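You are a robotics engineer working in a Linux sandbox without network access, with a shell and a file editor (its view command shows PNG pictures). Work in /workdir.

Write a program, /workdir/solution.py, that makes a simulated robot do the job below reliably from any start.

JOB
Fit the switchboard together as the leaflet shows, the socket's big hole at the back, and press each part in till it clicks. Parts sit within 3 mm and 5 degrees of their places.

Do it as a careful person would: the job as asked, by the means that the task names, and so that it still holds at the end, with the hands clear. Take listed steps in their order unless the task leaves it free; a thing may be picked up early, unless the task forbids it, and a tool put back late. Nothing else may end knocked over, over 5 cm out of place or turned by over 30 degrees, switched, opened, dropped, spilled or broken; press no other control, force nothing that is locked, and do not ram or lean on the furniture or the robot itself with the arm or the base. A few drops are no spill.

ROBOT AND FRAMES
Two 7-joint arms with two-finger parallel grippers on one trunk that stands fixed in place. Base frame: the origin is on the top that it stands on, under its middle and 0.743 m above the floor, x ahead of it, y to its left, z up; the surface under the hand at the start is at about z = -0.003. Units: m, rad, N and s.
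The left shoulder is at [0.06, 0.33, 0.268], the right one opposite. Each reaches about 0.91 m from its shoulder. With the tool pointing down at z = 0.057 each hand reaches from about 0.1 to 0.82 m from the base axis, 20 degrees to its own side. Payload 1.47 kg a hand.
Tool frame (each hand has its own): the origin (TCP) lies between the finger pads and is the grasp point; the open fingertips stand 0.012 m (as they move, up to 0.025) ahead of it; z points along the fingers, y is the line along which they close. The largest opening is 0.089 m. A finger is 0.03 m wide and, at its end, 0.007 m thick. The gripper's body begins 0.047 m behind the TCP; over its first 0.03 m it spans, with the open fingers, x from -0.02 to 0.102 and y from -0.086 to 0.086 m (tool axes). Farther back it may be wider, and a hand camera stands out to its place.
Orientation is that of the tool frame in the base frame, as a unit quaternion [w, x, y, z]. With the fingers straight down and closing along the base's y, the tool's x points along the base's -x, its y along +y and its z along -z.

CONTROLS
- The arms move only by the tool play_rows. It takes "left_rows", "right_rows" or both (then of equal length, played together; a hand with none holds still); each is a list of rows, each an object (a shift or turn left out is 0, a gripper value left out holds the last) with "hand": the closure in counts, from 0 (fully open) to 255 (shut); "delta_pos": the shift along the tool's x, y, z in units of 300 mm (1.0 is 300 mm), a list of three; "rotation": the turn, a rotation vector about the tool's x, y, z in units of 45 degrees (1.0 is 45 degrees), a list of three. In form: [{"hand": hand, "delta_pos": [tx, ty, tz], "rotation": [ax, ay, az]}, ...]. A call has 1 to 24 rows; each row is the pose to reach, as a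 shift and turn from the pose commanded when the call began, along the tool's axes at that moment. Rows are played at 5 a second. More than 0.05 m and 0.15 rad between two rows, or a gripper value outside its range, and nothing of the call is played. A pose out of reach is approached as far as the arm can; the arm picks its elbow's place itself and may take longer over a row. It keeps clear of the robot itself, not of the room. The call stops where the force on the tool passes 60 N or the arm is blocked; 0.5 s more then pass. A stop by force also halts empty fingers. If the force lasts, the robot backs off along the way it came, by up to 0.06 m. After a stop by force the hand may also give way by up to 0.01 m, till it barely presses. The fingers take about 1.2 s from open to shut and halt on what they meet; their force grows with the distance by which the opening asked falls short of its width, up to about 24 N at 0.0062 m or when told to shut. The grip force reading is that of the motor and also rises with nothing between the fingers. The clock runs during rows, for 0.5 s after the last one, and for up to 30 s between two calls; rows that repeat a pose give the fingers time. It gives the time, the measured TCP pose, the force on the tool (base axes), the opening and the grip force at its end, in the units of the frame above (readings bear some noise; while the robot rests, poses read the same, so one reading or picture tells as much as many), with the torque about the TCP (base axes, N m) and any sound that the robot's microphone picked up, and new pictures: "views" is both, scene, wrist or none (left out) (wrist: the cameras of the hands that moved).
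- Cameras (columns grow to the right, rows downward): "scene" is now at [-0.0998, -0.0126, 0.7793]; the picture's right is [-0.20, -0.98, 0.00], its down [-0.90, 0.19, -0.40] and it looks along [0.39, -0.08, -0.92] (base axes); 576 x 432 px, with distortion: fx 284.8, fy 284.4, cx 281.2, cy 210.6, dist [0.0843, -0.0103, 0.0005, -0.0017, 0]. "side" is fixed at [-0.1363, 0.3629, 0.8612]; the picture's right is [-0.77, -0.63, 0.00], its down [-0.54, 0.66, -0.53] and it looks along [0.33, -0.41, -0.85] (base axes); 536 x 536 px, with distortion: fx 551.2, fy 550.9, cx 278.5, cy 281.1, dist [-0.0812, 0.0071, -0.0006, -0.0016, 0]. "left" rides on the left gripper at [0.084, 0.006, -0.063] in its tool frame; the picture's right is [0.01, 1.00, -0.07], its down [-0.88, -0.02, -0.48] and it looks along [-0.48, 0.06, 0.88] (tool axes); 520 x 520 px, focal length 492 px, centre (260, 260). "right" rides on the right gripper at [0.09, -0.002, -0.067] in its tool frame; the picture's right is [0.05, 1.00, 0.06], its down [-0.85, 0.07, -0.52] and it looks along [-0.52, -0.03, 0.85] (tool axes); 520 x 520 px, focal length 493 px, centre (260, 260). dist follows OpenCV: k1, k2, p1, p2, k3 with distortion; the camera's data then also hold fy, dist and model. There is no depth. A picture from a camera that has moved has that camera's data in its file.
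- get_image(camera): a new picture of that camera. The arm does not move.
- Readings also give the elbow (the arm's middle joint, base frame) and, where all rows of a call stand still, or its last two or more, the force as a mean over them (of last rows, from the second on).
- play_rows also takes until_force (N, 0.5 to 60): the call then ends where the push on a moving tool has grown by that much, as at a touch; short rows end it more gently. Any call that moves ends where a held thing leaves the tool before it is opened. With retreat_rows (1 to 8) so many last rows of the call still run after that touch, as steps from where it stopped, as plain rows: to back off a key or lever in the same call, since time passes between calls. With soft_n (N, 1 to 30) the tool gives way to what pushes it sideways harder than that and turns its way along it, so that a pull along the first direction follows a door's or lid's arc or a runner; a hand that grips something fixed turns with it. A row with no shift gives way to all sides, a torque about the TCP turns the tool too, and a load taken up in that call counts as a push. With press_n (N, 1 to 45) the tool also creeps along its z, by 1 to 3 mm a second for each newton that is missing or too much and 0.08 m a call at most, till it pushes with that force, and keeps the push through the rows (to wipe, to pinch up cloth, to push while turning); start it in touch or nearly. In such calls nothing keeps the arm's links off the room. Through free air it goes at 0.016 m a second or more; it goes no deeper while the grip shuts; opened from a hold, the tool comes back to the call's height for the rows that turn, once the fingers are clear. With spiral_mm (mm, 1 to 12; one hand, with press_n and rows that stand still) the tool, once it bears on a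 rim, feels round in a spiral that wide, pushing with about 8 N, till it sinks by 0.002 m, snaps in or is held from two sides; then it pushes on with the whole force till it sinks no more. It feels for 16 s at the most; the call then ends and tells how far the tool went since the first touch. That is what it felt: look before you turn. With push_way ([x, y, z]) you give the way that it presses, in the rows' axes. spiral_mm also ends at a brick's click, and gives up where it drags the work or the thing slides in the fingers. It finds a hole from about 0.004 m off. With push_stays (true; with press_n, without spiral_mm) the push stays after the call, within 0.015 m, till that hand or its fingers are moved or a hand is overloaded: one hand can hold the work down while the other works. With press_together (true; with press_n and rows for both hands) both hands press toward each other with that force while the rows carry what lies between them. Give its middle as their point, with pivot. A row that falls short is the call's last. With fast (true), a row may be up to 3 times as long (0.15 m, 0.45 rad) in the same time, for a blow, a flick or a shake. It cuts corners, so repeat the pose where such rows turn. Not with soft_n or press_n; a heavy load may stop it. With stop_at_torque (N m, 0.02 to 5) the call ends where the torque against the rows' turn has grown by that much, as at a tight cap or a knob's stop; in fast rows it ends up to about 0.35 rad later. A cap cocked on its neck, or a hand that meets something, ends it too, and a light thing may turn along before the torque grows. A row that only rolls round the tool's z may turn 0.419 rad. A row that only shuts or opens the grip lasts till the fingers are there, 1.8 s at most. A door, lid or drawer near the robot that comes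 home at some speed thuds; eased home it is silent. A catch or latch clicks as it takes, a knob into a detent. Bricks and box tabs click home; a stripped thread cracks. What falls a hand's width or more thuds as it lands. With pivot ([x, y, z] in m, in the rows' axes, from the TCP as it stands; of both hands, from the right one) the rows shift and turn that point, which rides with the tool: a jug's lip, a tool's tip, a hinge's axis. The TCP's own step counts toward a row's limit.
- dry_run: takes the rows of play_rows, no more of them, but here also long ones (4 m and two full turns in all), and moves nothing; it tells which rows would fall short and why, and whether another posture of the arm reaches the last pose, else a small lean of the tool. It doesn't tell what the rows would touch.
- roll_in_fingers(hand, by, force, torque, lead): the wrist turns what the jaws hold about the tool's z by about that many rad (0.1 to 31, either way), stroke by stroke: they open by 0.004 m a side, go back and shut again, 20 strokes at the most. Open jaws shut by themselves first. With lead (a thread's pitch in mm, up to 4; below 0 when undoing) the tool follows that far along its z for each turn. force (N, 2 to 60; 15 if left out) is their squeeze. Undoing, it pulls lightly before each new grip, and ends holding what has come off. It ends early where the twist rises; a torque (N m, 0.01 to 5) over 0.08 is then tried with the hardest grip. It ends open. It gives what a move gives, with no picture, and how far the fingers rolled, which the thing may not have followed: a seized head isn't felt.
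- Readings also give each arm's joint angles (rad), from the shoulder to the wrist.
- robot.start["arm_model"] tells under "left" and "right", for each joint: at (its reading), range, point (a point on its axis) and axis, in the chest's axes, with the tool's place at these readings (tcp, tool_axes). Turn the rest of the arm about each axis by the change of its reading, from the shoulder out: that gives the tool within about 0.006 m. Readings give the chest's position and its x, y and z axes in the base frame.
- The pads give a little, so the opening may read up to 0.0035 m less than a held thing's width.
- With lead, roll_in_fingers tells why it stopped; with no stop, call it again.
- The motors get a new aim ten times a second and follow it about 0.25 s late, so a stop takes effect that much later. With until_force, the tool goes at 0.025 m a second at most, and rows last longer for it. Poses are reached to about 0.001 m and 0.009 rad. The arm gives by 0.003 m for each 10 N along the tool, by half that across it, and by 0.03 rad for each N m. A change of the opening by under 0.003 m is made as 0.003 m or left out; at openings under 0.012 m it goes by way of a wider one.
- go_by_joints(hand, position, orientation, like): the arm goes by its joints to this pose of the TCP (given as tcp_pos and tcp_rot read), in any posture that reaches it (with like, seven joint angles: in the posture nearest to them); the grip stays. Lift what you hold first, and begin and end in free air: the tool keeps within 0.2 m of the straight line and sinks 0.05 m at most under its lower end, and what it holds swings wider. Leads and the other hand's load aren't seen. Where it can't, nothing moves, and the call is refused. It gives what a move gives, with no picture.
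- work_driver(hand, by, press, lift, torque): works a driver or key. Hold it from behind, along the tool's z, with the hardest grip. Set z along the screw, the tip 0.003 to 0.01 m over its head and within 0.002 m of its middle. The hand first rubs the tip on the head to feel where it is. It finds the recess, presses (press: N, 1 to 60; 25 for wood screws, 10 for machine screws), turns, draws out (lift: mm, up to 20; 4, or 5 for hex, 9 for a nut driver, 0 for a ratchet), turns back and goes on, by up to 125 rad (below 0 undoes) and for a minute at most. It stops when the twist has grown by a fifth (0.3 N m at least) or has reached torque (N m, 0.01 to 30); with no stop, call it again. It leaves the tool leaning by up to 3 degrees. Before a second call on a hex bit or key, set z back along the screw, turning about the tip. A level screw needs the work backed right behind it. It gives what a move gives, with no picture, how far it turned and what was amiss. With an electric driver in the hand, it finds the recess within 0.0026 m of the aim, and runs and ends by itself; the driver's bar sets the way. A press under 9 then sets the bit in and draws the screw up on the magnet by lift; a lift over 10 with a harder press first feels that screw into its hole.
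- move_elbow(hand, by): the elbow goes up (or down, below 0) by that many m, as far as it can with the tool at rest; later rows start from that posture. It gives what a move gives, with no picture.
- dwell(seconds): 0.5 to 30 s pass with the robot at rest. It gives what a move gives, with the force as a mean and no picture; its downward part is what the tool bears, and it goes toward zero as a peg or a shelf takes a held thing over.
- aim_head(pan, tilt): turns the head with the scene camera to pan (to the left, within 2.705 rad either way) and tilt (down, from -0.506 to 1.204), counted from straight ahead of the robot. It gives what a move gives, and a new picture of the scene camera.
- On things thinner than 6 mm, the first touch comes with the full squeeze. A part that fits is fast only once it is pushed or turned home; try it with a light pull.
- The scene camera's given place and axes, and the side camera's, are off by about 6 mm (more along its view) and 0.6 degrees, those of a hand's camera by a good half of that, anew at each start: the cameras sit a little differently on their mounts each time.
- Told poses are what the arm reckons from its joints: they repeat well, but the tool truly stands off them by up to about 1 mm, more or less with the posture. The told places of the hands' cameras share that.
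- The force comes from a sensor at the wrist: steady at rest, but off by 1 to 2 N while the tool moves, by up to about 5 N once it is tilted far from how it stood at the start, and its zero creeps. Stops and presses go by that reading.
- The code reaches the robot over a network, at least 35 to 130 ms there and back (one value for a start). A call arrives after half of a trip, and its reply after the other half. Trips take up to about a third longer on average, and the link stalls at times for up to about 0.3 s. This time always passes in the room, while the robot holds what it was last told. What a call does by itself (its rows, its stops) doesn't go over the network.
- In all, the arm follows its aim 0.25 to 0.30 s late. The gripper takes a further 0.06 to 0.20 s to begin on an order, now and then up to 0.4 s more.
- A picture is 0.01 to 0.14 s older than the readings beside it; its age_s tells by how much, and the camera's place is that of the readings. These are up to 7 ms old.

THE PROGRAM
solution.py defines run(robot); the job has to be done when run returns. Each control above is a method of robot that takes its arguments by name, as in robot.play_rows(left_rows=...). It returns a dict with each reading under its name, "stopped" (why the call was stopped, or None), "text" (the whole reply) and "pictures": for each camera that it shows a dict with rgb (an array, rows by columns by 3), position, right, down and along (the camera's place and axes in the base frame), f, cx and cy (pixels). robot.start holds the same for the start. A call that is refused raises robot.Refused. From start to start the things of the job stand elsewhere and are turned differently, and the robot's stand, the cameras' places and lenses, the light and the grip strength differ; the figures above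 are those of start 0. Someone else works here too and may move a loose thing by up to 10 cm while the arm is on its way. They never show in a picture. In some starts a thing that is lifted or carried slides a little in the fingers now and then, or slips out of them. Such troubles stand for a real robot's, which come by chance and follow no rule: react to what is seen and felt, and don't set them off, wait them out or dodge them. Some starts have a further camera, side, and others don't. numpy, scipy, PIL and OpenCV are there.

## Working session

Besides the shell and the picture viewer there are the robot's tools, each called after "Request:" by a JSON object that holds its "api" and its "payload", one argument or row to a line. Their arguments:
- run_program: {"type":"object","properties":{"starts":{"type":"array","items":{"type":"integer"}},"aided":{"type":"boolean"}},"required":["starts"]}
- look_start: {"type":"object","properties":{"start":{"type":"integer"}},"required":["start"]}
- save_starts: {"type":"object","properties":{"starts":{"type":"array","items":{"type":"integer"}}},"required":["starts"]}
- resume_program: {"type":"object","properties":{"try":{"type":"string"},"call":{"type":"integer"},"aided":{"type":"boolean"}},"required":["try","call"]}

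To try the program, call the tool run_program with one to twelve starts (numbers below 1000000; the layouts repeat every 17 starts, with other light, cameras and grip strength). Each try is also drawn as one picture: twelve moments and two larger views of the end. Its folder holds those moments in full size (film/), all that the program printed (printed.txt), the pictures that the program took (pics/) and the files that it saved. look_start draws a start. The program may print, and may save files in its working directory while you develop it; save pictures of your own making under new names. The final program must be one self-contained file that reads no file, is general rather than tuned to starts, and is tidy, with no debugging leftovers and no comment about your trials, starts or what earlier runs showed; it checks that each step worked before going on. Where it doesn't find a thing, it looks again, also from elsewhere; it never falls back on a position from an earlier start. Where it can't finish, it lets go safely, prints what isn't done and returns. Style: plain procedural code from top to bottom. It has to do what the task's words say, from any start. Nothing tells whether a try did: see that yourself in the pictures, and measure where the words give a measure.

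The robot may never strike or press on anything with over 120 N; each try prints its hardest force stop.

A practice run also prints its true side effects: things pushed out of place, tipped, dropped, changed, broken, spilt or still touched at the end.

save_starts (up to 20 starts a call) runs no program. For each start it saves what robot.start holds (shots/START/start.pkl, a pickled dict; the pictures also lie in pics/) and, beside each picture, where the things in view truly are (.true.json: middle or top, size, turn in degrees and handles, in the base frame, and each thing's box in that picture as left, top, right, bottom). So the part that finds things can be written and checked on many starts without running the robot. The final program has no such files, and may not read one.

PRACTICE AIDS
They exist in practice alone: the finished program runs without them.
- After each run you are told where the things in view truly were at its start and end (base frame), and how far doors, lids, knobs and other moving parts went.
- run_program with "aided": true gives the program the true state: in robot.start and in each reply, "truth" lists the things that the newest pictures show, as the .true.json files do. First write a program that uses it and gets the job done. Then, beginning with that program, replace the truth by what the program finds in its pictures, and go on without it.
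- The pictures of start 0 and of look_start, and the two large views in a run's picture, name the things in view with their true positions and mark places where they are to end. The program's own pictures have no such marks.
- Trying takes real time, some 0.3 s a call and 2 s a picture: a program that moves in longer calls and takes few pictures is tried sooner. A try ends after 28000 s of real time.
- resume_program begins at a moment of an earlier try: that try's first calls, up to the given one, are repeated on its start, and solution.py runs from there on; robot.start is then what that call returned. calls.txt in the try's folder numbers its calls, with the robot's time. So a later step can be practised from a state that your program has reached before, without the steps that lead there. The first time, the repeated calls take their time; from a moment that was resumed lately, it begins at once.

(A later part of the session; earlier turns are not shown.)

```bash
cd /workdir && cat src/d_body.py src/e_motion.py
```

```text
# ---------------------------------------------------------------- what is known of the world

world = {}


def begin(robot):
    start = robot.start
    world.clear()
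    world.update(robot=robot, now=dict(start), table=-0.004, scale=1.0, parts=[], walls=[], leaflet=None,
                 room=None, heights=np.full(ROOM_CELLS[:2], TALLEST), views=[], clicks=0, barred=[],
                 random=np.random.default_rng(0), aim={}, mount={}, held=dict.fromkeys(HANDS),
                 fix={camera: np.eye(4) for camera in HANDS + ("scene",)})
    world["size doubt"] = 0.05
    for hand in HANDS:
        world["aim"][hand] = tool_pose(hand)
        world["mount"][hand] = inverse(tool_pose(hand)) @ told_pose(start["pictures"][hand])


def tool_pose(hand):
    now = world["now"]
    return frame(now[hand + "_tcp_pos"], Rotation.from_quat(np.roll(now[hand + "_tcp_rot"], -1)).as_rotvec())


def told_pose(picture):
    axes = np.c_[picture["right"], picture["down"], picture["along"]]
    return frame(picture["position"], Rotation.from_matrix(axes).as_rotvec())


def posture_now(hand):
    return np.array(world["now"][hand + "_joint angles"])


def gap_now(hand):
    return world["now"][hand + "_finger_gap"]


# ---------------------------------------------------------------- the robot's bulk
# Balls (x, y, z, radius), written in mm in the links' frames.

def beads(*stops, step=40.0):
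    """Balls strung along a path."""
    stops = np.array(stops, float)
    runs = [np.linspace(a, b, int(np.linalg.norm(b[:3] - a[:3]) / step) + 1, endpoint=False)
            for a, b in zip(stops, stops[1:])]
    return np.vstack(runs + [stops[-1:]]) * MM


FULL_GAP = 0.0888
FINGER_HALF_WIDTH = 0.015
LINK_BALLS = [
    beads((0, 0, -230, 50), (0, 0, -10, 52), (0, 30, 0, 52)),
    beads((0, 74, -10, 52), (0, 74, 120, 52), (0, 0, 110, 50), (0, 0, 190, 46)),
    beads((0, 0, -70, 45), (52, 18, 0, 50)),
    beads((0, -50, 0, 48), (-77, -48, 40, 48), (-77, -40, 90, 46), (-77, 0, 75, 48), (-77, 0, 170, 46)),
    beads((0, 0, -150, 44), (0, -48, -95, 40), (0, -48, -5, 42)),
    beads((0, 14, 0, 46), (-76, 8, 0, 48), (-76, 0, 40, 42), (-76, 0, 78, 42)),
]
GRIPPER_BALLS = np.vstack([beads((0, side * 16, -130, 36), (0, side * 24, -70, 30), step=25) for side in (-1, 1)]
                          + [beads((-37, 0, -100, 27)), beads((45, 0, -115, 12), (70, 0, -97, 12), step=20)])
MAST_BALLS = np.vstack([beads((0, 0, 15, 54), (0, 0, 60, 40)), beads((-7, 0, 115, 21), (-165, 0, 720, 21), step=25),
                        beads((-150, 0, 800, 100))])
COLUMN_BALLS = np.vstack([beads((60, side * 330, 38, 50), (60, side * 330, 258, 52)) for side in (-1, 1)])
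STAND_BOXES = [(frame([-0.018, 0, 0.1]), np.array([0.094, 0.028, 0.012]))] + [
    (frame([0.05, side * 0.33, 0]), np.array([0.085, 0.07, 0.008])) for side in (-1, 1)]
PARKED = np.array([1.8, -0.3, 0.0, 0.9, 0.0, -0.6, 0.0])
ROOM_CORNER, ROOM_CELL, ROOM_CELLS = np.array([-0.5, -1.15, 0.0]), 0.01, (145, 230, 45)
TALLEST = 0.29


def tip_reach(gap):
    """How far the fingertips stand ahead of the TCP."""
    return np.interp(gap, [0, 0.02, 0.04, 0.06, 0.075, FULL_GAP], [0.0243, 0.0252, 0.024, 0.021, 0.0172, 0.012])


def hand_balls(hand, gap):
    """The gripper with its camera and knuckles, and apart from them its fingers."""
    half, tip = gap / 2 / MM, tip_reach(gap) / MM
    knuckle = (np.interp(half, [0, 20, 44], [41, 61, 78]), np.interp(half, [0, 20, 44], [-38, -47, -66]))
    bulk = [GRIPPER_BALLS, np.r_[carry(world["mount"][hand], -0.013 * Z), 0.02]]
    fingers = []
    for side in (-1, 1):
        bulk.append(beads((0, side * 45, -80, 10), (0, side * knuckle[0], knuckle[1], 11),
                          (0, side * (half + 11), tip - 46, 13), step=14))
        for x in (-1, 0, 1):
            fingers += [beads((11.5 * x, side * (half + 3.5), tip - 3.5, 4), (9 * x, side * (half + 7), tip - 14, 7),
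                              (9 * x, side * (half + 8), tip - 40, 8), step=12)]
    return np.vstack(bulk), np.vstack(fingers)


def placed(poses, balls):
    """Balls carried along by each of the poses."""
    centres = balls[:, :3] @ poses[:, :3, :3].transpose(0, 2, 1) + poses[:, None, :3, 3]
    return np.concatenate([centres, np.broadcast_to(balls[:, 3:], centres.shape[:2] + (1,))], 2)


def arm_balls(hand, postures):
    return [placed(MIRROR[hand] @ poses, balls) for poses, balls in zip(link_frames(postures), LINK_BALLS)]


def ball_gaps(balls, others):
    a, b = balls[..., :3], others[..., :3]
    squares = (a ** 2).sum(-1)[..., None] + (b ** 2).sum(-1)[..., None, :] - 2 * a @ np.swapaxes(b, -1, -2)
    return (np.sqrt(np.abs(squares)) - balls[..., 3:] - others[..., None, :, 3]).min((1, 2))


def box_gaps(balls, boxes):
    gaps = np.ones(len(balls))
    for pose, half in boxes:
        outside = np.abs((balls[..., :3] - pose[:3, 3]) @ pose[:3, :3]) - half
        gaps = np.minimum(gaps, (np.linalg.norm(outside.clip(0, None), axis=2) - balls[..., 3]).min(1))
    return gaps


def room_gaps(balls):
    """The distance to the walls, the leaflet and whatever else stands about."""
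    centres, leaflet = balls[..., :3], world["leaflet"]
    gaps = centres[..., 2] - TALLEST
    if world["room"] is not None:
        cells = np.moveaxis((centres - ROOM_CORNER) / ROOM_CELL, -1, 0)
        gaps = np.maximum(gaps, ndimage.map_coordinates(world["room"], cells, order=1, mode="nearest"))
    for normal, offset in world["walls"]:
        gaps = np.minimum(gaps, offset - centres[..., :2] @ normal)
    if leaflet:
        tent = SHAPES["leaflet"]["solids"][0]
        beyond = carry(inverse(leaflet["pose"]), centres) @ tent["normals"].T - tent["offsets"] * leaflet["scale"]
        gaps = np.minimum(gaps, beyond.max(2) - 0.003)
    return (gaps - balls[..., 3]).min(1)


def size_of(part):
    return part.get("scale", world["scale"])


def part_box(part):
    corners = SHAPES[part["kind"]]["corners"] * size_of(part)
    return part["pose"] @ frame((corners.min(0) + corners.max(0)) / 2), np.ptp(corners, axis=0) / 2


def others_than(parts):
    """The other parts whose places are known and that no hand holds."""
    skipped = [id(part) for part in parts] + [id(held["part"]) for held in world["held"].values() if held]
    return [part for part in world["parts"] if part["pose"] is not None and id(part) not in skipped]


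def part_boxes(apart_from=()):
    return [part_box(part) for part in others_than(apart_from)]


def hand_clearance(hand, poses, gap, touching=()):
    """The room to spare round the hand at these tool poses; the fingers may touch the parts named."""
    bulk, fingers = (placed(poses, balls) for balls in hand_balls(hand, gap))
    from_bulk, from_fingers = (np.min([box_gaps(balls, part_boxes(touching) + STAND_BOXES), room_gaps(balls),
                                       ball_gaps(balls, MAST_BALLS)], axis=0) for balls in (bulk, fingers))
    over_table = (bulk[..., 2] - bulk[..., 3]).min(1) - world["table"]
    return np.min([over_table - 0.006, from_bulk - 0.004, 3 * from_fingers,
                   ball_gaps(bulk, COLUMN_BALLS) - 0.02, ball_gaps(fingers, COLUMN_BALLS) - 0.031], axis=0)


def arm_clearance(hand, postures, gap, other_posture):
    """The room to spare round the arm in these postures, and between the hand and the arms."""
    links = arm_balls(hand, postures)
    bulk = placed(tool_poses(hand, postures), hand_balls(hand, gap)[0])
    moving, outer = np.concatenate(links[1:], 1), np.concatenate(links[4:] + [bulk], 1)
    other = np.concatenate(arm_balls(OTHER[hand], other_posture), 1)[0]
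    return np.min([(moving[..., 2] - moving[..., 3]).min(1) - world["table"] - 0.05,
                   room_gaps(np.concatenate(links[2:], 1)) - 0.015, box_gaps(moving, STAND_BOXES[:1]) - 0.01,
                   ball_gaps(moving, MAST_BALLS) - 0.01,
                   ball_gaps(np.concatenate([moving, bulk], 1), other) - 0.015,
                   ball_gaps(outer, np.concatenate(links[:2], 1)) - 0.015,
                   ball_gaps(bulk, np.concatenate(links[2:5], 1)) - 0.01], axis=0)


# ---------------------------------------------------------------- moving

def holds(hand):
    held = world["held"][hand]
    return bool(held) and abs(gap_now(hand) - held["grip"]["width"]) < 0.006


def call(control, **arguments):
    """Use one of the robot's controls, and keep up with its readings, the clicks and what the hands carry."""
    reply = getattr(world["robot"], control)(**arguments)
    carrying = [hand for hand in HANDS if holds(hand)]
    world["now"].update(reply)
    world["clicks"] += any(sound in str(reply.get("heard")) for sound in ("snap", "click"))
    for hand in carrying:
        world["held"][hand]["part"]["pose"] = tool_pose(hand) @ world["held"][hand]["in_hand"]
    return reply


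def tightness(clearance):
    return np.where(clearance < 0, np.inf, (1 - clearance / 0.025).clip(0, None) ** 2)


def strain(postures):
    """Least for an elbow that stands high, with all joints well inside their ranges."""
    spare = np.minimum(postures - JOINT_LOW, JOINT_HIGH - postures)
    upper = link_frames(postures)[2]
    return (3 * upper[:, 2, 1] ** 2 + (postures ** 2) @ [0.02, 0.15, 0.15, 0, 0.12, 0, 0.01]
            + ((1 - spare / 0.3).clip(0, None) ** 2).sum(1))


def is_barred(hand, pose):
    """Whether the robot has declined to go to a pose like this one."""
    return any(one == hand and np.less(apart(pose, other), (0.012, 0.15)).all() for one, other in world["barred"])


def reach(hand, poses, gap, touching=()):
    """The cost of passing through these nearby poses, and the best posture for the first; inf if there is none."""
    cost = tightness(hand_clearance(hand, np.array(poses), gap, touching).min())
    if cost == np.inf or any(is_barred(hand, pose) for pose in poses):
        return np.inf, None
    first = postures_for(hand, poses[0])
    first = first[np.argsort(strain(first))[:30:2]]
    costs, postures = np.full(len(first), cost), first
    for pose in poses:
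        options = postures_for(hand, pose)
        if not len(options):
            return np.inf, None
        steps = np.abs(postures[:, None] - options).max(2)
        postures = options[steps.argmin(1)]
        costs += np.where(steps.min(1) < 0.6, 0, np.inf)
        costs += (strain(postures) + tightness(arm_clearance(hand, postures, gap, PARKED))) / len(poses)
    return costs.min(), first[costs.argmin()]


def travel_clearance(hand, postures):
    poses, gap, held = tool_poses(hand, postures), gap_now(hand), world["held"][hand]
    lowest = hand_balls(hand, gap)[1]
    if held:
        points = carry(held["in_hand"], SHAPES[held["part"]["kind"]]["points"][::8] * world["scale"])
        lowest = np.vstack([lowest, np.c_[points, np.full(len(points), 2 * MM)]])
    lowest = placed(poses, lowest)
    return np.min([hand_clearance(hand, poses, gap), arm_clearance(hand, postures, gap, posture_now(OTHER[hand])),
                   lowest[..., 2].min(1) - world["table"] - 0.035, room_gaps(lowest), ball_gaps(lowest, MAST_BALLS),
                   box_gaps(lowest, part_boxes() + STAND_BOXES)], axis=0)


def leg_is_clear(hand, start, end):
    """Whether the straight way in joint space is free; near its ends it may be as tight as they are."""
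    length = np.abs(end - start).max()
    along = np.linspace(0, 1, int(length / 0.04) + 2)
    clearance = travel_clearance(hand, start + along[:, None] * (end - start))
    needed = np.minimum(clearance[0] + 0.02 * length * along, clearance[-1] + 0.02 * length * (1 - along))
    return (clearance >= np.minimum(needed - 0.003, 0.012)).all()


def waypoints(hand, ends, scatter):
    """Free postures that a way between two postures might pass through."""
    stops = []
    for end in ends:
        for rise in (0.06, 0.13, 0.2, 0.3):
            options = postures_for(hand, shifted(tool_poses(hand, end)[0], rise * Z))
            stops += sorted(options, key=lambda option: np.abs(option - end).sum())[:1]
    for share in (0, 0.5, 1):
        middle = ends[0] + share * (ends[1] - ends[0])
        bearing = heading(link_frames(middle)[4][0, :3, 3] - SHOULDER)
        for lean, bend in ((-0.2, 2.55), (-0.35, 2.45), (-0.45, 2.1), (-0.4, 1.7)):
            stops.append([bearing, lean, 0, bend, 0, np.pi - lean - bend, middle[6]])
    stops = np.array(stops)
    extra = stops[world["random"].integers(len(stops), size=scatter)] + world["random"].normal(0, 0.3, (scatter, 7))
    stops = np.vstack([stops, extra]).clip(JOINT_LOW + 0.1, JOINT_HIGH - 0.1)
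    return stops[travel_clearance(hand, stops) > 0.008]


def find_way(hand, goal, scatter):
    """The shortest chain of free legs from the present posture to the goal, or None."""
    ends = np.array([posture_now(hand), goal])
    nodes = np.vstack([ends, waypoints(hand, ends, scatter)])
    places = tool_poses(hand, nodes)[:, :3, 3]
    lengths = (0.2 + np.abs(nodes[:, None] - nodes).max(2) + 4 * np.linalg.norm(places[:, None] - places, axis=2))
    checked = set()
    for _ in range(150):
        before = dijkstra(lengths, indices=1, return_predecessors=True)[1]
        if before[0] < 0:
            return None
        chain = [0]
        while chain[-1] != 1:
            chain.append(before[chain[-1]])
        for a, b in zip(chain, chain[1:]):
            if (a, b) not in checked and not leg_is_clear(hand, nodes[a], nodes[b]):
                lengths[a, b] = lengths[b, a] = 0
                break
            checked.add((a, b))
        else:
            return nodes[chain]
    return None


def go_leg(hand, start, end):
    """Go straight in joint space, in halves where the tool would swing wide or the move is refused."""
    poses = tool_poses(hand, np.linspace(start, end, 15))
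    path, middle = poses[:, :3, 3], (start + end) / 2
    strays = np.linalg.norm(path - np.linspace(path[0], path[-1], 15), axis=1).max() > 0.15
    if not strays and path[:, 2].min() > path[[0, -1], 2].min() - 0.03:
        try:
            reply = call("go_by_joints", hand=hand, position=path[-1].tolist(), like=end.tolist(),
                         orientation=np.roll(Rotation.from_matrix(poses[-1, :3, :3]).as_quat(), 1).tolist())
            world["aim"][hand] = poses[-1]
            return not reply["stopped"] and np.abs(posture_now(hand) - end).max() < 0.35
        except world["robot"].Refused:
            if np.abs(end - start).max() < 0.4:
                return False
    return go_leg(hand, start, middle) and go_leg(hand, middle, end)


def travel(hand, goal):
    """Bring the arm into a posture by a free way; tells whether the tool got there."""
    for scatter in (0, 25, 60):
        way = find_way(hand, goal, scatter)
        if way is not None:
            all(go_leg(hand, a, b) for a, b in zip(way, way[1:]))
            distance, angle = apart(tool_pose(hand), tool_poses(hand, goal)[0])
            if distance < 0.005 and angle < 0.03:
                return True
    return False


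def park(hand):
    """Stand the arm upright over its foot, out of the other one's way."""
    return np.abs(posture_now(hand) - PARKED).max() < 0.5 or travel(hand, PARKED)


def slide(hand, pose, step=0.02, still=0, **options):
    """Move the tool along a straight line."""
    distance, angle = apart(world["aim"][hand], tool_pose(hand))
    start = world["aim"][hand] if distance < 0.002 and angle < 0.02 else tool_pose(hand)
    distance, angle = apart(start, pose)
    count = min(int(max(distance / step, angle / 0.1)) + 1, 24 - still)
    change = inverse(start) @ pose
    rows = [{"delta_pos": (share * change[:3, 3] / 0.3).tolist(),
             "rotation": (share * turn_of(change) / (np.pi / 4)).tolist()}
            for share in np.minimum(np.arange(1, count + still + 1) / count, 1)]
    reply = call("play_rows", **{hand + "_rows": rows}, **options)
    world["aim"][hand] = tool_pose(hand) if reply["stopped"] else pose
    if "out of reach" in reply["text"] and apart(tool_pose(hand), pose)[0] > 0.004:
        world["barred"].append((hand, pose))
    return reply


def set_gap(hand, gap):
    closure = int(np.clip(round(255 * (1 - gap / FULL_GAP)), 0, 255))
    return call("play_rows", **{hand + "_rows": [{"hand": closure}] * 2})


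def work_at(hand, posture, gap):
    """Bring the arm into a posture with the other one out of its way, and an empty hand to this opening."""
    change = 0 if world["held"][hand] else gap - gap_now(hand)
    if change < -0.002:
        set_gap(hand, gap)
    arrived = park(OTHER[hand]) and travel(hand, posture)
    if not arrived:
        world["barred"].append((hand, tool_poses(hand, posture)[0]))
    elif change > 0.002:
        set_gap(hand, gap)
    return arrived


def approach(options, gap, touching=()):
    """Go to the first pose of the easiest option (hand, poses) and tell which that is; None if none can be reached."""
    rated = []
    for hand, poses in options:
        cost, posture = reach(hand, poses, gap, touching)
        if cost < np.inf:
            swing = np.abs(posture - posture_now(hand)).max() + np.abs(PARKED - posture_now(OTHER[hand])).max()
            rated.append((cost + 0.2 * swing, posture, (hand, poses)))
    for _, posture, option in sorted(rated, key=lambda one: one[0])[:3]:
        if work_at(option[0], posture, gap):
            return option
    return None


def withdraw(hand, pose):
    """Move the tool away from the work, going on after a stop."""
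    return any(not slide(hand, pose, 0.012)["stopped"] for _ in range(3))


def lower(hand, pose, force=5, step=0.003):
    """Go slowly to a pose, or till that force is met; tells how far above the pose the tool ends."""
    slide(hand, pose, step, until_force=force)
    return tool_pose(hand)[2, 3] - pose[2, 3]
```

```bash
cd /workdir && cat src/f_views.py src/g_fit.py src/h_find.py
```

```text
# ---------------------------------------------------------------- pictures

def view_of(camera, picture):
    """A picture freed of distortion, with its camera's data, taken with the robot as it stands now."""
    lens = np.array([[picture["f"], 0, picture["cx"] - 0.5], [0, picture.get("fy", picture["f"]), picture["cy"] - 0.5], Z])
    shades = cv2.GaussianBlur(picture["rgb"].astype(np.float32), (0, 0), 0.7) + 12
    shades = cv2.undistort(shades, lens, np.array(picture.get("dist", np.zeros(5)), float))
    view = {"camera": camera, "told": told_pose(picture), "offset": np.eye(4), "lens": lens,
            "shades": np.maximum(shades, 12) / np.float32(np.percentile(shades, 80))}
    inside = ndimage.minimum_filter(shades[..., 0], 7, mode="constant") > 11
    view["robot"] = robot_depth(view) * inside
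    view["tint"], view["bare"] = against_table(view)
    return view


def camera_pose(view):
    return view["told"] @ world["fix"][view["camera"]] @ view["offset"]


def project(view, points):
    """The pixels and depths of points."""
    local = carry(inverse(camera_pose(view)), points) @ view["lens"].T
    return local[..., :2] / np.maximum(local[..., 2:], 0.01), local[..., 2]


def lookup(image, pixels):
    column, row = np.moveaxis(pixels + 0.5, -1, 0).astype(int)
    return image[row.clip(0, image.shape[0] - 1), column.clip(0, image.shape[1] - 1)]


def sight(view, points):
    """The pixels of points, and which of them lie in the picture and not behind the robot."""
    pixels, depth = project(view, points)
    return pixels, (depth > 0.02) & (depth < lookup(view["robot"], pixels))


def box_corners(pose, half):
    return carry(pose, half * list(itertools.product((-1, 1), repeat=3)))


def paint_hull(image, view, points, value, margin=0):
    outline = cv2.convexHull(project(view, points)[0].round().astype(np.int32))
    cv2.fillConvexPoly(image, outline, value)
    cv2.polylines(image, [outline], True, value, 2 * margin + 1)


def robot_depth(view):
    """How far each pixel sees before it meets the robot; nought along the picture's border."""
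    balls = [MAST_BALLS]
    for hand in HANDS:
        balls += [link[0] for link in arm_balls(hand, posture_now(hand))]
        balls += [placed(tool_pose(hand)[None], group)[0] for group in hand_balls(hand, gap_now(hand))]
    balls = np.vstack(balls)
    depths = project(view, balls[:, :3])[1]
    sphere = 1.1 * unit(np.array(list(itertools.product((-1, 0, 1), repeat=3))))
    image = np.full(view["shades"].shape[:2], 9, np.float32)
    for pose, half in STAND_BOXES:
        corners = box_corners(pose, half)
        if project(view, corners)[1].min() > 0.02:
            paint_hull(image, view, corners, project(view, corners)[1].mean() + 0.04, 3)
    for k in np.argsort(-depths):
        if depths[k] > balls[k, 3] + 0.01:
            paint_hull(image, view, balls[k, :3] + (balls[k, 3] + MM) * sphere, depths[k] - balls[k, 3], 3)
    return image


def ground_points(step):
    """A grid of points on the table's plane, over the whole room."""
    x, y = (low + np.arange(round(count * ROOM_CELL / step)) * step for low, count in zip(ROOM_CORNER[:2], ROOM_CELLS))
    return np.stack(np.broadcast_arrays(x[:, None], y, world["table"]), 2)


def share_of(mask, size):
    return cv2.blur(mask.astype(np.float32), (size, size))


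def spread(values, known):
    """A smooth image that follows the values where they are known."""
    size = known.shape[::-1]
    small = cv2.resize(np.dstack([values * known[..., None], known]).astype(np.float32), None, fx=0.125, fy=0.125,
                       interpolation=cv2.INTER_AREA)
    small = sum(weight * cv2.GaussianBlur(small, (0, 0), width) for width, weight in ((2, 1), (6, 0.03), (25, 0.001)))
    return cv2.resize(small[..., :-1] / np.maximum(small[..., -1:], 1e-12), size)


def against_table(view):
    """Each pixel's lightness, warmth and greenness against the table top near it, and where that lies bare."""
    mixer = np.array([[1 / 3, 1 / 3, 1 / 3], [1, 0, -1], [-0.5, 1, -0.5]], np.float32)
    tint = np.log(view["shades"]) @ mixer.T
    soft = cv2.GaussianBlur(tint, (0, 0), 1.3)
    rough = cv2.morphologyEx(soft[..., 0], cv2.MORPH_GRADIENT, np.ones((9, 9)))
    plain = (rough < 0.14) & (soft[..., 0] > np.percentile(soft[..., 0], 90) - 0.7)
    ground = ground_points(0.02).reshape(-1, 3)
    pixels, seen = sight(view, ground)
    nearest = np.argsort(np.linalg.norm(ground - view["told"][:3, 3], axis=1) + 9 * ~(seen & lookup(plain, pixels)))
    samples = lookup(soft, pixels[nearest[:np.clip(seen.sum() // 2, 1, 400)]])[:, 1:]
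    votes = (np.linalg.norm(samples[:, None] - samples, axis=2) < 0.07).sum(1) * np.exp(-3 * samples[:, 0])
    bare = np.linalg.norm(soft[..., 1:] - samples[votes.argmax()], axis=2) < 0.07
    for _ in range(6):
        table = spread(soft, bare & (rough < 0.14))
        light, warm, green = np.moveaxis(soft - table, -1, 0)
        bare = (np.hypot(warm, 1.5 * green) < 0.1) & (np.abs(light + 0.15) < 0.4) & (view["robot"] > 8)
    return tint - table, bare


# ---------------------------------------------------------------- fitting shapes to edges in pictures

def corners_of(part):
    return carry(part["pose"], SHAPES[part["kind"]]["corners"] * size_of(part))


def foot_of(part):
    corners = corners_of(part)
    return np.r_[part_box(part)[0][:2, 3], corners[:, 2].min()]


def is_toppled_socket(part):
    """Which way round a socket is can be told for certain only while it stands upright."""
    return part["kind"] == "socket" and part["pose"][2, 2] < 0.9


def covered(parts, points, eye):
    """Which points the parts hide from the eye."""
    flags = np.zeros(len(points), bool)
    for part in parts:
        back = inverse(part["pose"])
        flags |= hidden(SHAPES[part["kind"]]["solids"], carry(back, points) / size_of(part),
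                        carry(back, eye) / size_of(part))
    return flags


def in_gloom(points):
    """Which of the board's edge points lie dark on dark, in the corners of its bays."""
    x, y, z = np.abs(points).T
    return (x < 90) & (y < 25) & (z < BOARD_TOP - 0.1) & (np.abs(z - BAY_FLOOR - 0.05) > 0.01)


def edges_in(view, parts, others, span):
    """The parts' visible edge points, their shift across the edge in pixels for each m that they move,
    and the picture's contrast across the edge in half-pixel steps from -span to span."""
    eye, points, tangents = camera_pose(view)[:3, 3], [], []
    for part in parts:
        shape = SHAPES[part["kind"]]
        sightline = carry(inverse(part["pose"]), eye) / size_of(part) - shape["points"]
        first, second = ((sightline * shape[face]).sum(1) > 0 for face in ("first", "second"))
        shown = ~shape["faint"] | (first != second)
        if is_toppled_socket(part):
            shown &= np.abs(shape["points"][:, :2]).max(1) > 0.015
        if part["kind"] == "board":
            shown &= ~in_gloom(shape["points"] / MM)
        points.append(carry(part["pose"], shape["points"][shown] * size_of(part)))
        tangents.append(shape["tangents"][shown] @ part["pose"][:3, :3].T)
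    points, tangents = np.vstack(points), np.vstack(tangents)
    pixels, seen = sight(view, points)
    rates = np.stack([project(view, points + 1e-5 * axis)[0] - pixels for axis in (X, Y, Z)], 2) / 1e-5
    along = np.einsum("nij,nj->ni", rates, tangents)
    seen &= ~covered(list(parts) + list(others), points, eye) & (np.abs((unit(eye - points) * tangents).sum(1)) < 0.93)
    if seen.sum() < 20:
        return None
    points, pixels, rates, along = points[seen], pixels[seen], rates[seen], unit(along[seen])
    across = along[:, ::-1] * [1, -1]
    line = pixels[:, None] + np.arange(-2 * span - 1, 2 * span + 2)[:, None] / 2 * across[:, None]
    shades = sum(cv2.remap(view["shades"], (line + k * along[:, None]).astype(np.float32), None, cv2.INTER_CUBIC,
                           borderMode=cv2.BORDER_REPLICATE) for k in (-1.5, 0, 1.5)) / 3
    contrast = np.linalg.norm(shades[:, 2:] - shades[:, :-2], axis=2) / np.sqrt(shades.mean((1, 2)))[:, None]
    return points, np.einsum("ni,nij->nj", across, rates), contrast


def crests(contrast):
    """The strength, from 0 to 1, of the edges that the contrast profiles cross."""
    crest = np.zeros_like(contrast)
    crest[:, 1:-1] = (contrast[:, 1:-1] >= contrast[:, :-2]) & (contrast[:, 1:-1] > contrast[:, 2:])
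    return crest * contrast ** 2 / (contrast ** 2 + 0.05 ** 2)


def nearest_edges(contrast, span):
    """How many pixels off the likeliest edge lies on each profile, and the trust in it."""
    offsets = np.arange(-2 * span, 2 * span + 1) / 2
    strength = crests(contrast)
    rows, best = np.arange(len(contrast)), (strength * np.exp(-(offsets / span) ** 2))[:, 1:-1].argmax(1) + 1
    before, at, after = (contrast[rows, best + k] for k in (-1, 0, 1))
    miss = offsets[best] + (0.25 * (before - after) / np.minimum(before - 2 * at + after, -1e-6)).clip(-0.5, 0.5)
    return miss, strength[rows, best] / (1 + (3 * miss / span) ** 2)


def leverage(points, rates, pivot, axes):
    """The edges' shift for a body's shift along and turn about the axes, and for its growth."""
    arms = points - pivot
    return np.c_[rates @ axes, np.cross(arms, rates) @ axes, (arms * rates).sum(1)]


def nudge(parts, pivot, axes, change):
    motion = frame(pivot + axes @ change[:3], axes @ change[3:6]) @ frame(-pivot)
    for part in parts:
        part["pose"] = motion @ shifted(part["pose"], change[6] * (part["pose"][:3, 3] - pivot))
        if "scale" in part:
            part["scale"] *= 1 + change[6]


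def settle(views, parts, doubt, others, axes):
    """One try at a fit: a random search that narrows, then least squares."""
    parts, total = [dict(part) for part in parts], np.zeros(7)
    for width, span in ((1, 40), (0.5, 20), (0.25, 10), (0, 4), (0, 3), (0, 2), (0, 2)):
        edges = [found for found in (edges_in(view, parts, others, span) for view in views) if found]
        if not edges:
            return parts, 0.0
        points, rates, contrast = map(np.vstack, zip(*edges))
        pivot = foot_of(parts[0])
        levers = leverage(points, rates, pivot, axes) * doubt
        if width:
            trials = world["random"].normal(0, width, (1200, 7)) * np.linspace(0, 1.5, 1200)[:, None]
            some = np.linspace(0, len(points) - 1, min(len(points), 250)).astype(int)
            blur = max(1.5, 0.25 * width * np.linalg.norm(levers, axis=1).mean())
            nearness = (ndimage.gaussian_filter1d(crests(contrast[some]), blur) * 2.5 * blur).clip(0, 1)
            steps = (2 * (trials @ levers[some].T + span)).round().astype(int).clip(0, 4 * span)
            merits = nearness[np.arange(len(some)), steps].mean(1) - 0.004 * ((trials + total) ** 2) @ (doubt > 0)
            change = trials[merits.argmax()]
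        else:
            miss, trust = nearest_edges(contrast, span)
            weighted = levers.T * trust / span ** 2
            change = np.linalg.solve(weighted @ levers + np.eye(7), weighted @ miss - total)
        total += change
        nudge(parts, pivot, axes, change * doubt)
    return parts, crests(contrast)[:, 2:-2].max(1).mean()


def fit(views, parts, doubt, others=(), axes=np.eye(3), tries=3):
    """Copies of the parts moved as one body onto the pictures' edges, and how well they then match, from 0 to 1.

    The doubt tells how far they may be off: along and about the axes, and in size."""
    return max((settle(views, parts, np.array(doubt), others, axes) for _ in range(tries)), key=lambda found: found[1])


def traced(view, part):
    """Points on the part's edges, each with the plane through the camera in which it is seen, and the trust in it."""
    (seen,), match = fit([view], [part], [0.006, 0.006, 0.004, 0.01, 0.01, 0.02, 0], others_than([part]))
    edges = edges_in(view, [seen], others_than([part]), 3)
    if match < 0.55 or not edges:
        return None
    points, rates, contrast = edges
    miss, trust = nearest_edges(contrast, 3)
    rays = points - camera_pose(view)[:3, 3]
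    planes = (rates - (miss / (rays ** 2).sum(1))[:, None] * rays) @ camera_pose(view)[:3, :3]
    return carry(inverse(seen["pose"]), points) / world["scale"], planes, trust


def calibrate(views):
    """Fit the table's height, the parts' size and places and the hand cameras' mounts to the pictures together."""
    parts = others_than([])
    traces = {(v, p): traced(view, part) for v, view in enumerate(views) for p, part in enumerate(parts)
              if sight(view, corners_of(part))[1].mean() > 0.6}
    doubt = np.r_[0.01, 0.06, np.tile(np.repeat([0.004, 0.007], 3), 2),
                  np.tile(np.repeat([0.0004, 0.001], 3), len(views)), np.full(3 * len(parts), 0.05)]
    for _ in range(4):
        settings = [world["fix"][hand] for hand in HANDS] + [view["offset"] for view in views]
        state = np.r_[world["table"] + 0.004, world["scale"] - 1,
                      np.ravel([(pose[:3, 3], turn_of(pose)) for pose in settings]), np.zeros(3 * len(parts))]
        normal, pull = np.diag(doubt ** -2), -state / doubt ** 2
        for v, p in filter(traces.get, traces):
            local, planes, trust = traces[v, p]
            camera, points = camera_pose(views[v]), carry(parts[p]["pose"], local * world["scale"])
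            rates = planes @ camera[:3, :3].T
            of_part = leverage(points, rates, foot_of(parts[p]), np.eye(3))
            of_camera = -leverage(points, rates, camera[:3, 3], camera[:3, :3])[:, :6]
            levers = np.c_[of_part[:, [2, 6]], of_camera, of_camera, of_part[:, [0, 1, 5]]]
            columns = np.r_[0, 1, 2 + 6 * HANDS.index(views[v]["camera"]) + np.arange(6), 14 + 6 * v + np.arange(6),
                            14 + 6 * len(views) + 3 * p + np.arange(3)]
            normal[np.ix_(columns, columns)] += levers.T * trust / 4 @ levers
            pull[columns] += levers.T * trust / 4 @ (rates * (camera[:3, 3] - points)).sum(1)
        (rise, growth), shifts, moves = np.split(np.linalg.solve(normal, pull), [2, 14 + 6 * len(views)])
        for pose, shift in zip(settings, shifts.reshape(-1, 2, 3)):
            pose[:] = pose @ frame(*shift)
        for part, (x, y, turn) in zip(parts, moves.reshape(-1, 3)):
            nudge([part], foot_of(part), np.eye(3), np.array([x, y, rise, 0, 0, turn, growth]))
        world["table"] += rise
        world["scale"] *= 1 + growth


# ---------------------------------------------------------------- finding things in pictures

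def alike(kind, pose):
    """The poses in which a part looks and fits the same."""
    count = {"socket": 1 + is_toppled_socket({"kind": kind, "pose": pose}), "board": 1, "knob": 12}.get(kind, 2)
    return [pose @ frame(turn=2 * np.pi * k / count * Z) for k in range(count)]


def resting(kind, spot, yaw, tilt):
    pose = frame([spot[0], spot[1], world["table"]], yaw * Z) @ frame(turn=tilt)
    return shifted(pose, -(SHAPES[kind]["corners"] @ pose[2, :3]).min() * world["scale"] * Z)


def ramp(values, low, high):
    return ((values - low) / (high - low)).clip(0, 1)


def likeness(view, stuff):
    """How much each pixel looks like the stuff, from 0 to 1."""
    light, warm = view["tint"][..., 0], view["tint"][..., 1]
    neutral = ramp(warm, 0.6, 0.4)
    if stuff == "table":
        return view["bare"] * ramp(warm, 0.14, 0.04)
    if stuff == "dark":
        return neutral * ramp(warm, -0.25, -0.05) * np.maximum(ramp(light, -0.1, -0.5), 0.35 * ramp(warm, 0.05, 0.15))
    if stuff == "white":
        return neutral * ramp(warm, 0.02, 0.12) * ramp(light, -1.0, 0.25)
    if stuff == "grey":
        return neutral * ramp(warm, 0.02, 0.1) * ramp(light, 0.45, 0.2) * ramp(light, -1.0, -0.2)
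    if stuff == "hole":
        return np.maximum(ramp(warm, 0.2, 0.5), ramp(light, 0.1, -0.5))
    return ramp(warm, 0, -0.18) if stuff == "blue" else ramp(warm, 0.28, 0.55)


@functools.cache
def face_points(kind, inset=0.0025):
    """For each stuff of a shape, points on its faces that keep clear of the edges, with their normals."""
    shape, found = SHAPES[kind], {}
    for solid in shape["solids"]:
        stuff = "table" if (kind, solid["stuff"]) == ("cover", "hole") else solid["stuff"]
        for face, normal in zip(solid["faces"], solid["normals"]):
            area = np.linalg.norm(np.cross(face, np.roll(face, -1, 0)).sum(0)) / 2
            a, b, d = face[[0, len(face) // 4, -len(face) // 4]]
            points = a + world["random"].random((int(area / inset ** 2), 2)) @ [b - a, d - a] + 0.1 * MM * normal
            points = points[cdist(points, shape["points"][~shape["faint"]]).min(1) > inset]
            backed, buried = (hidden(shape["solids"], points, points + side * MM * normal) for side in (-1, 1))
            shown = ~backed & (normal[2] > 0.5) if solid["stuff"] == "hole" else backed & ~buried
            found.setdefault(stuff, []).extend((point, normal) for point in points[shown])
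    return {stuff: np.array(pairs) for stuff, pairs in found.items() if len(pairs) > 15}


def probes_of(kind, tilt):
    """A resting part's middle, and from there points with normals on each of its stuffs and on the table round it."""
    pose, probes = resting(kind, (0, 0), 0, tilt), {"table": []}
    corners = carry(pose, SHAPES[kind]["corners"] * world["scale"])
    centre, half = (corners.min(0) + corners.max(0)) / 2, np.ptp(corners, axis=0) / 2
    for stuff, pairs in face_points(kind).items():
        pairs = pairs[pairs[:, 1] @ pose[2, :3] > np.arange(len(pairs)) % 2 - 0.5]
        probes[stuff] = [(carry(pose, point * world["scale"]) - centre, pose[:3, :3] @ normal)
                         for point, normal in pairs[::1 + len(pairs) // (60 if half[0] > 0.05 else 24)]]
    for out, share, level in itertools.product((X, Y, -X, -Y), (-0.9, 0, 0.9), (-1, 1)):
        gap = 0.0075 + 0.07 * abs(half @ out)
        probes["table"].append(((out + share * np.cross(Z, out) + level * Z) * half + gap * out,
                                unit(0.3 * gap * Z - level * half[2] * out) + 0.3 * Z))
    return centre, {stuff: np.array(pairs) for stuff, pairs in probes.items()}


def colour_scores(views, layers, probes, spots, yaw):
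    scores = np.ones(len(spots))
    for stuff, pairs in probes.items():
        points, normals = (pairs @ frame(turn=yaw * Z)[:3, :3].T).transpose(1, 0, 2)
        agreed, weighed = 0.3, 0.5
        for view, layer in zip(views, layers):
            camera, image = camera_pose(view), layer[stuff]
            to_picture = view["lens"] @ camera[:3, :3].T
            column, row, depth = ((to_picture @ (spots - camera[:3, 3]).T).astype(np.float32)[:, :, None]
                                  + (to_picture @ points.T).astype(np.float32)[:, None])
            depth = np.maximum(depth, 0.001)
            values = image[(row / depth + 0.5).clip(0, image.shape[0] - 1).astype(np.int32),
                           (column / depth + 0.5).clip(0, image.shape[1] - 1).astype(np.int32)]
            facing = (unit(camera[:3, 3] - spots) @ normals.T - 0.2).clip(0, None)
            facing *= np.where(values < 0, 0.5 / len(views), 1)
            agreed = agreed + (facing * np.where(values < 0, 0.3, values)).sum(1)
            weighed = weighed + facing.sum(1)
        scores *= agreed / weighed
    return scores ** (1 / len(probes))


def guesses(views, kind, tilt, count):
    """The poses of a resting part that suit the pictures' colours best, each with a score from 0 to 1."""
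    centre, probes = probes_of(kind, tilt)
    length = np.ptp(SHAPES[kind]["corners"], axis=0).max()
    step, turn = 0.006 + length / 30, 0.17 if length > 0.1 else 0.45
    spots = ground_points(step).reshape(-1, 3) * [1, 1, 0] + centre[2] * Z
    layers = [{stuff: np.where(view["robot"] > 8, likeness(view, stuff), -1).astype(np.float32) for stuff in probes}
              for view in views]
    promise = np.zeros(len(spots))
    for view, layer in zip(views, layers):
        pixels, seen = sight(view, spots)
        size = 1 + int(view["lens"][0, 0] * (0.02 + length) / (camera_pose(view)[2, 3] - world["table"]))
        shares = [np.minimum(cv2.blur(image.clip(0, 1), (size, size)), 0.2) for image in layer.values()]
        promise = np.maximum(promise, seen * lookup(np.prod(shares, axis=0), pixels))
    spots = spots[np.argsort(-promise)[:min(2000, (promise > 0.02 ** len(probes)).sum())]]
    yaws = np.arange(0, 2 * np.pi / (1 if tilt.any() else len(alike(kind, np.eye(4)))), turn)
    scores, found = np.array([colour_scores(views, layers, probes, spots, yaw) for yaw in yaws]), []
    while len(found) < count and scores.any():
        y, s = np.unravel_index(scores.argmax(), scores.shape)
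        scores[:, np.linalg.norm(spots - spots[s], axis=1) < 0.015 + 0.3 * length] = 0
        close = spots[s] + step / 3 * np.array(list(itertools.product(range(-3, 4), range(-3, 4), [0])))
        turns = yaws[y] + turn / 3 * np.arange(-3, 4)
        finer = np.array([colour_scores(views, layers, probes, close, yaw) for yaw in turns])
        y, s = np.unravel_index(finer.argmax(), finer.shape)
        found.append((finer[y, s], frame(close[s], turns[y] * Z) @ frame(-centre) @ resting(kind, (0, 0), 0, tilt)))
    return sorted(found, key=lambda one: -one[0])


def cap_pixels(view, part):
    """The pixels that show a part's first solid, which in a module is its cap."""
    pairs = face_points(part["kind"])[SHAPES[part["kind"]]["solids"][0]["stuff"]]
    points, eye = carry(part["pose"], pairs[:, 0] * size_of(part)), camera_pose(view)[:3, 3]
    pixels, seen = sight(view, points)
    facing = (unit(eye - points) @ part["pose"][:3, :3] * pairs[:, 1]).sum(1) > 0.3
    return pixels[seen & facing & ~covered([part], points, eye)]


def cap_stuff(view, part):
    """Whether a module's cap is red, blue or white."""
    pixels = cap_pixels(view, part)
    _, warm, green = np.median(lookup(view["tint"], pixels), axis=0) if len(pixels) else np.zeros(3)
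    return "red" if warm - 2 * green > 0.6 else "blue" if warm < 0 else "white"


def refine(view, part):
    """Fit a roughly placed resting part, trying the ways round in which it looks nearly the same."""
    kind, upright = part["kind"], part["pose"][2, 2] > 0.99
    long = kind in ("board", "cover")
    doubt = [0.015 if long else 0.004, 0.004, 0, 0, 0, 0.06 if long else 0.18, world["size doubt"]]
    turns = {"socket": 4, "board": 2}.get(kind, 1) if upright else 1
    best = [part], 0
    for _ in range(3):
        pose = best[0][0]["pose"]
        options = [dict(best[0][0], pose=pose @ frame(turn=2 * np.pi * k / turns * Z)) for k in range(turns)]
        best = max([best] + [fit([view], [option], doubt, (), pose[:3, :3] if long else np.eye(3), 2)
                             for option in options], key=lambda one: one[1])
        if not 0.42 < best[1] < 0.9:
            break
    return best[0][0], best[1]


def detect(view, kind):
    """The parts of a kind that rest on the table in a picture, each with a merit from 0 to 1."""
    found = []
    for tilt in RESTS[kind]:
        for score, pose in guesses([view], kind, tilt, 4):
            if score > 0.58:
                part, match = refine(view, {"kind": kind, "pose": pose, "scale": world["scale"]})
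                sure = match > max(0.67, 0.58 / score) and sight(view, corners_of(part))[1].mean() > 0.85
                if sure and (kind not in CAPS or cap_stuff(view, part) == CAPS[kind]):
                    found.append((score * match * (0.7 if kind == "knob" else 1), part))
    return found
```

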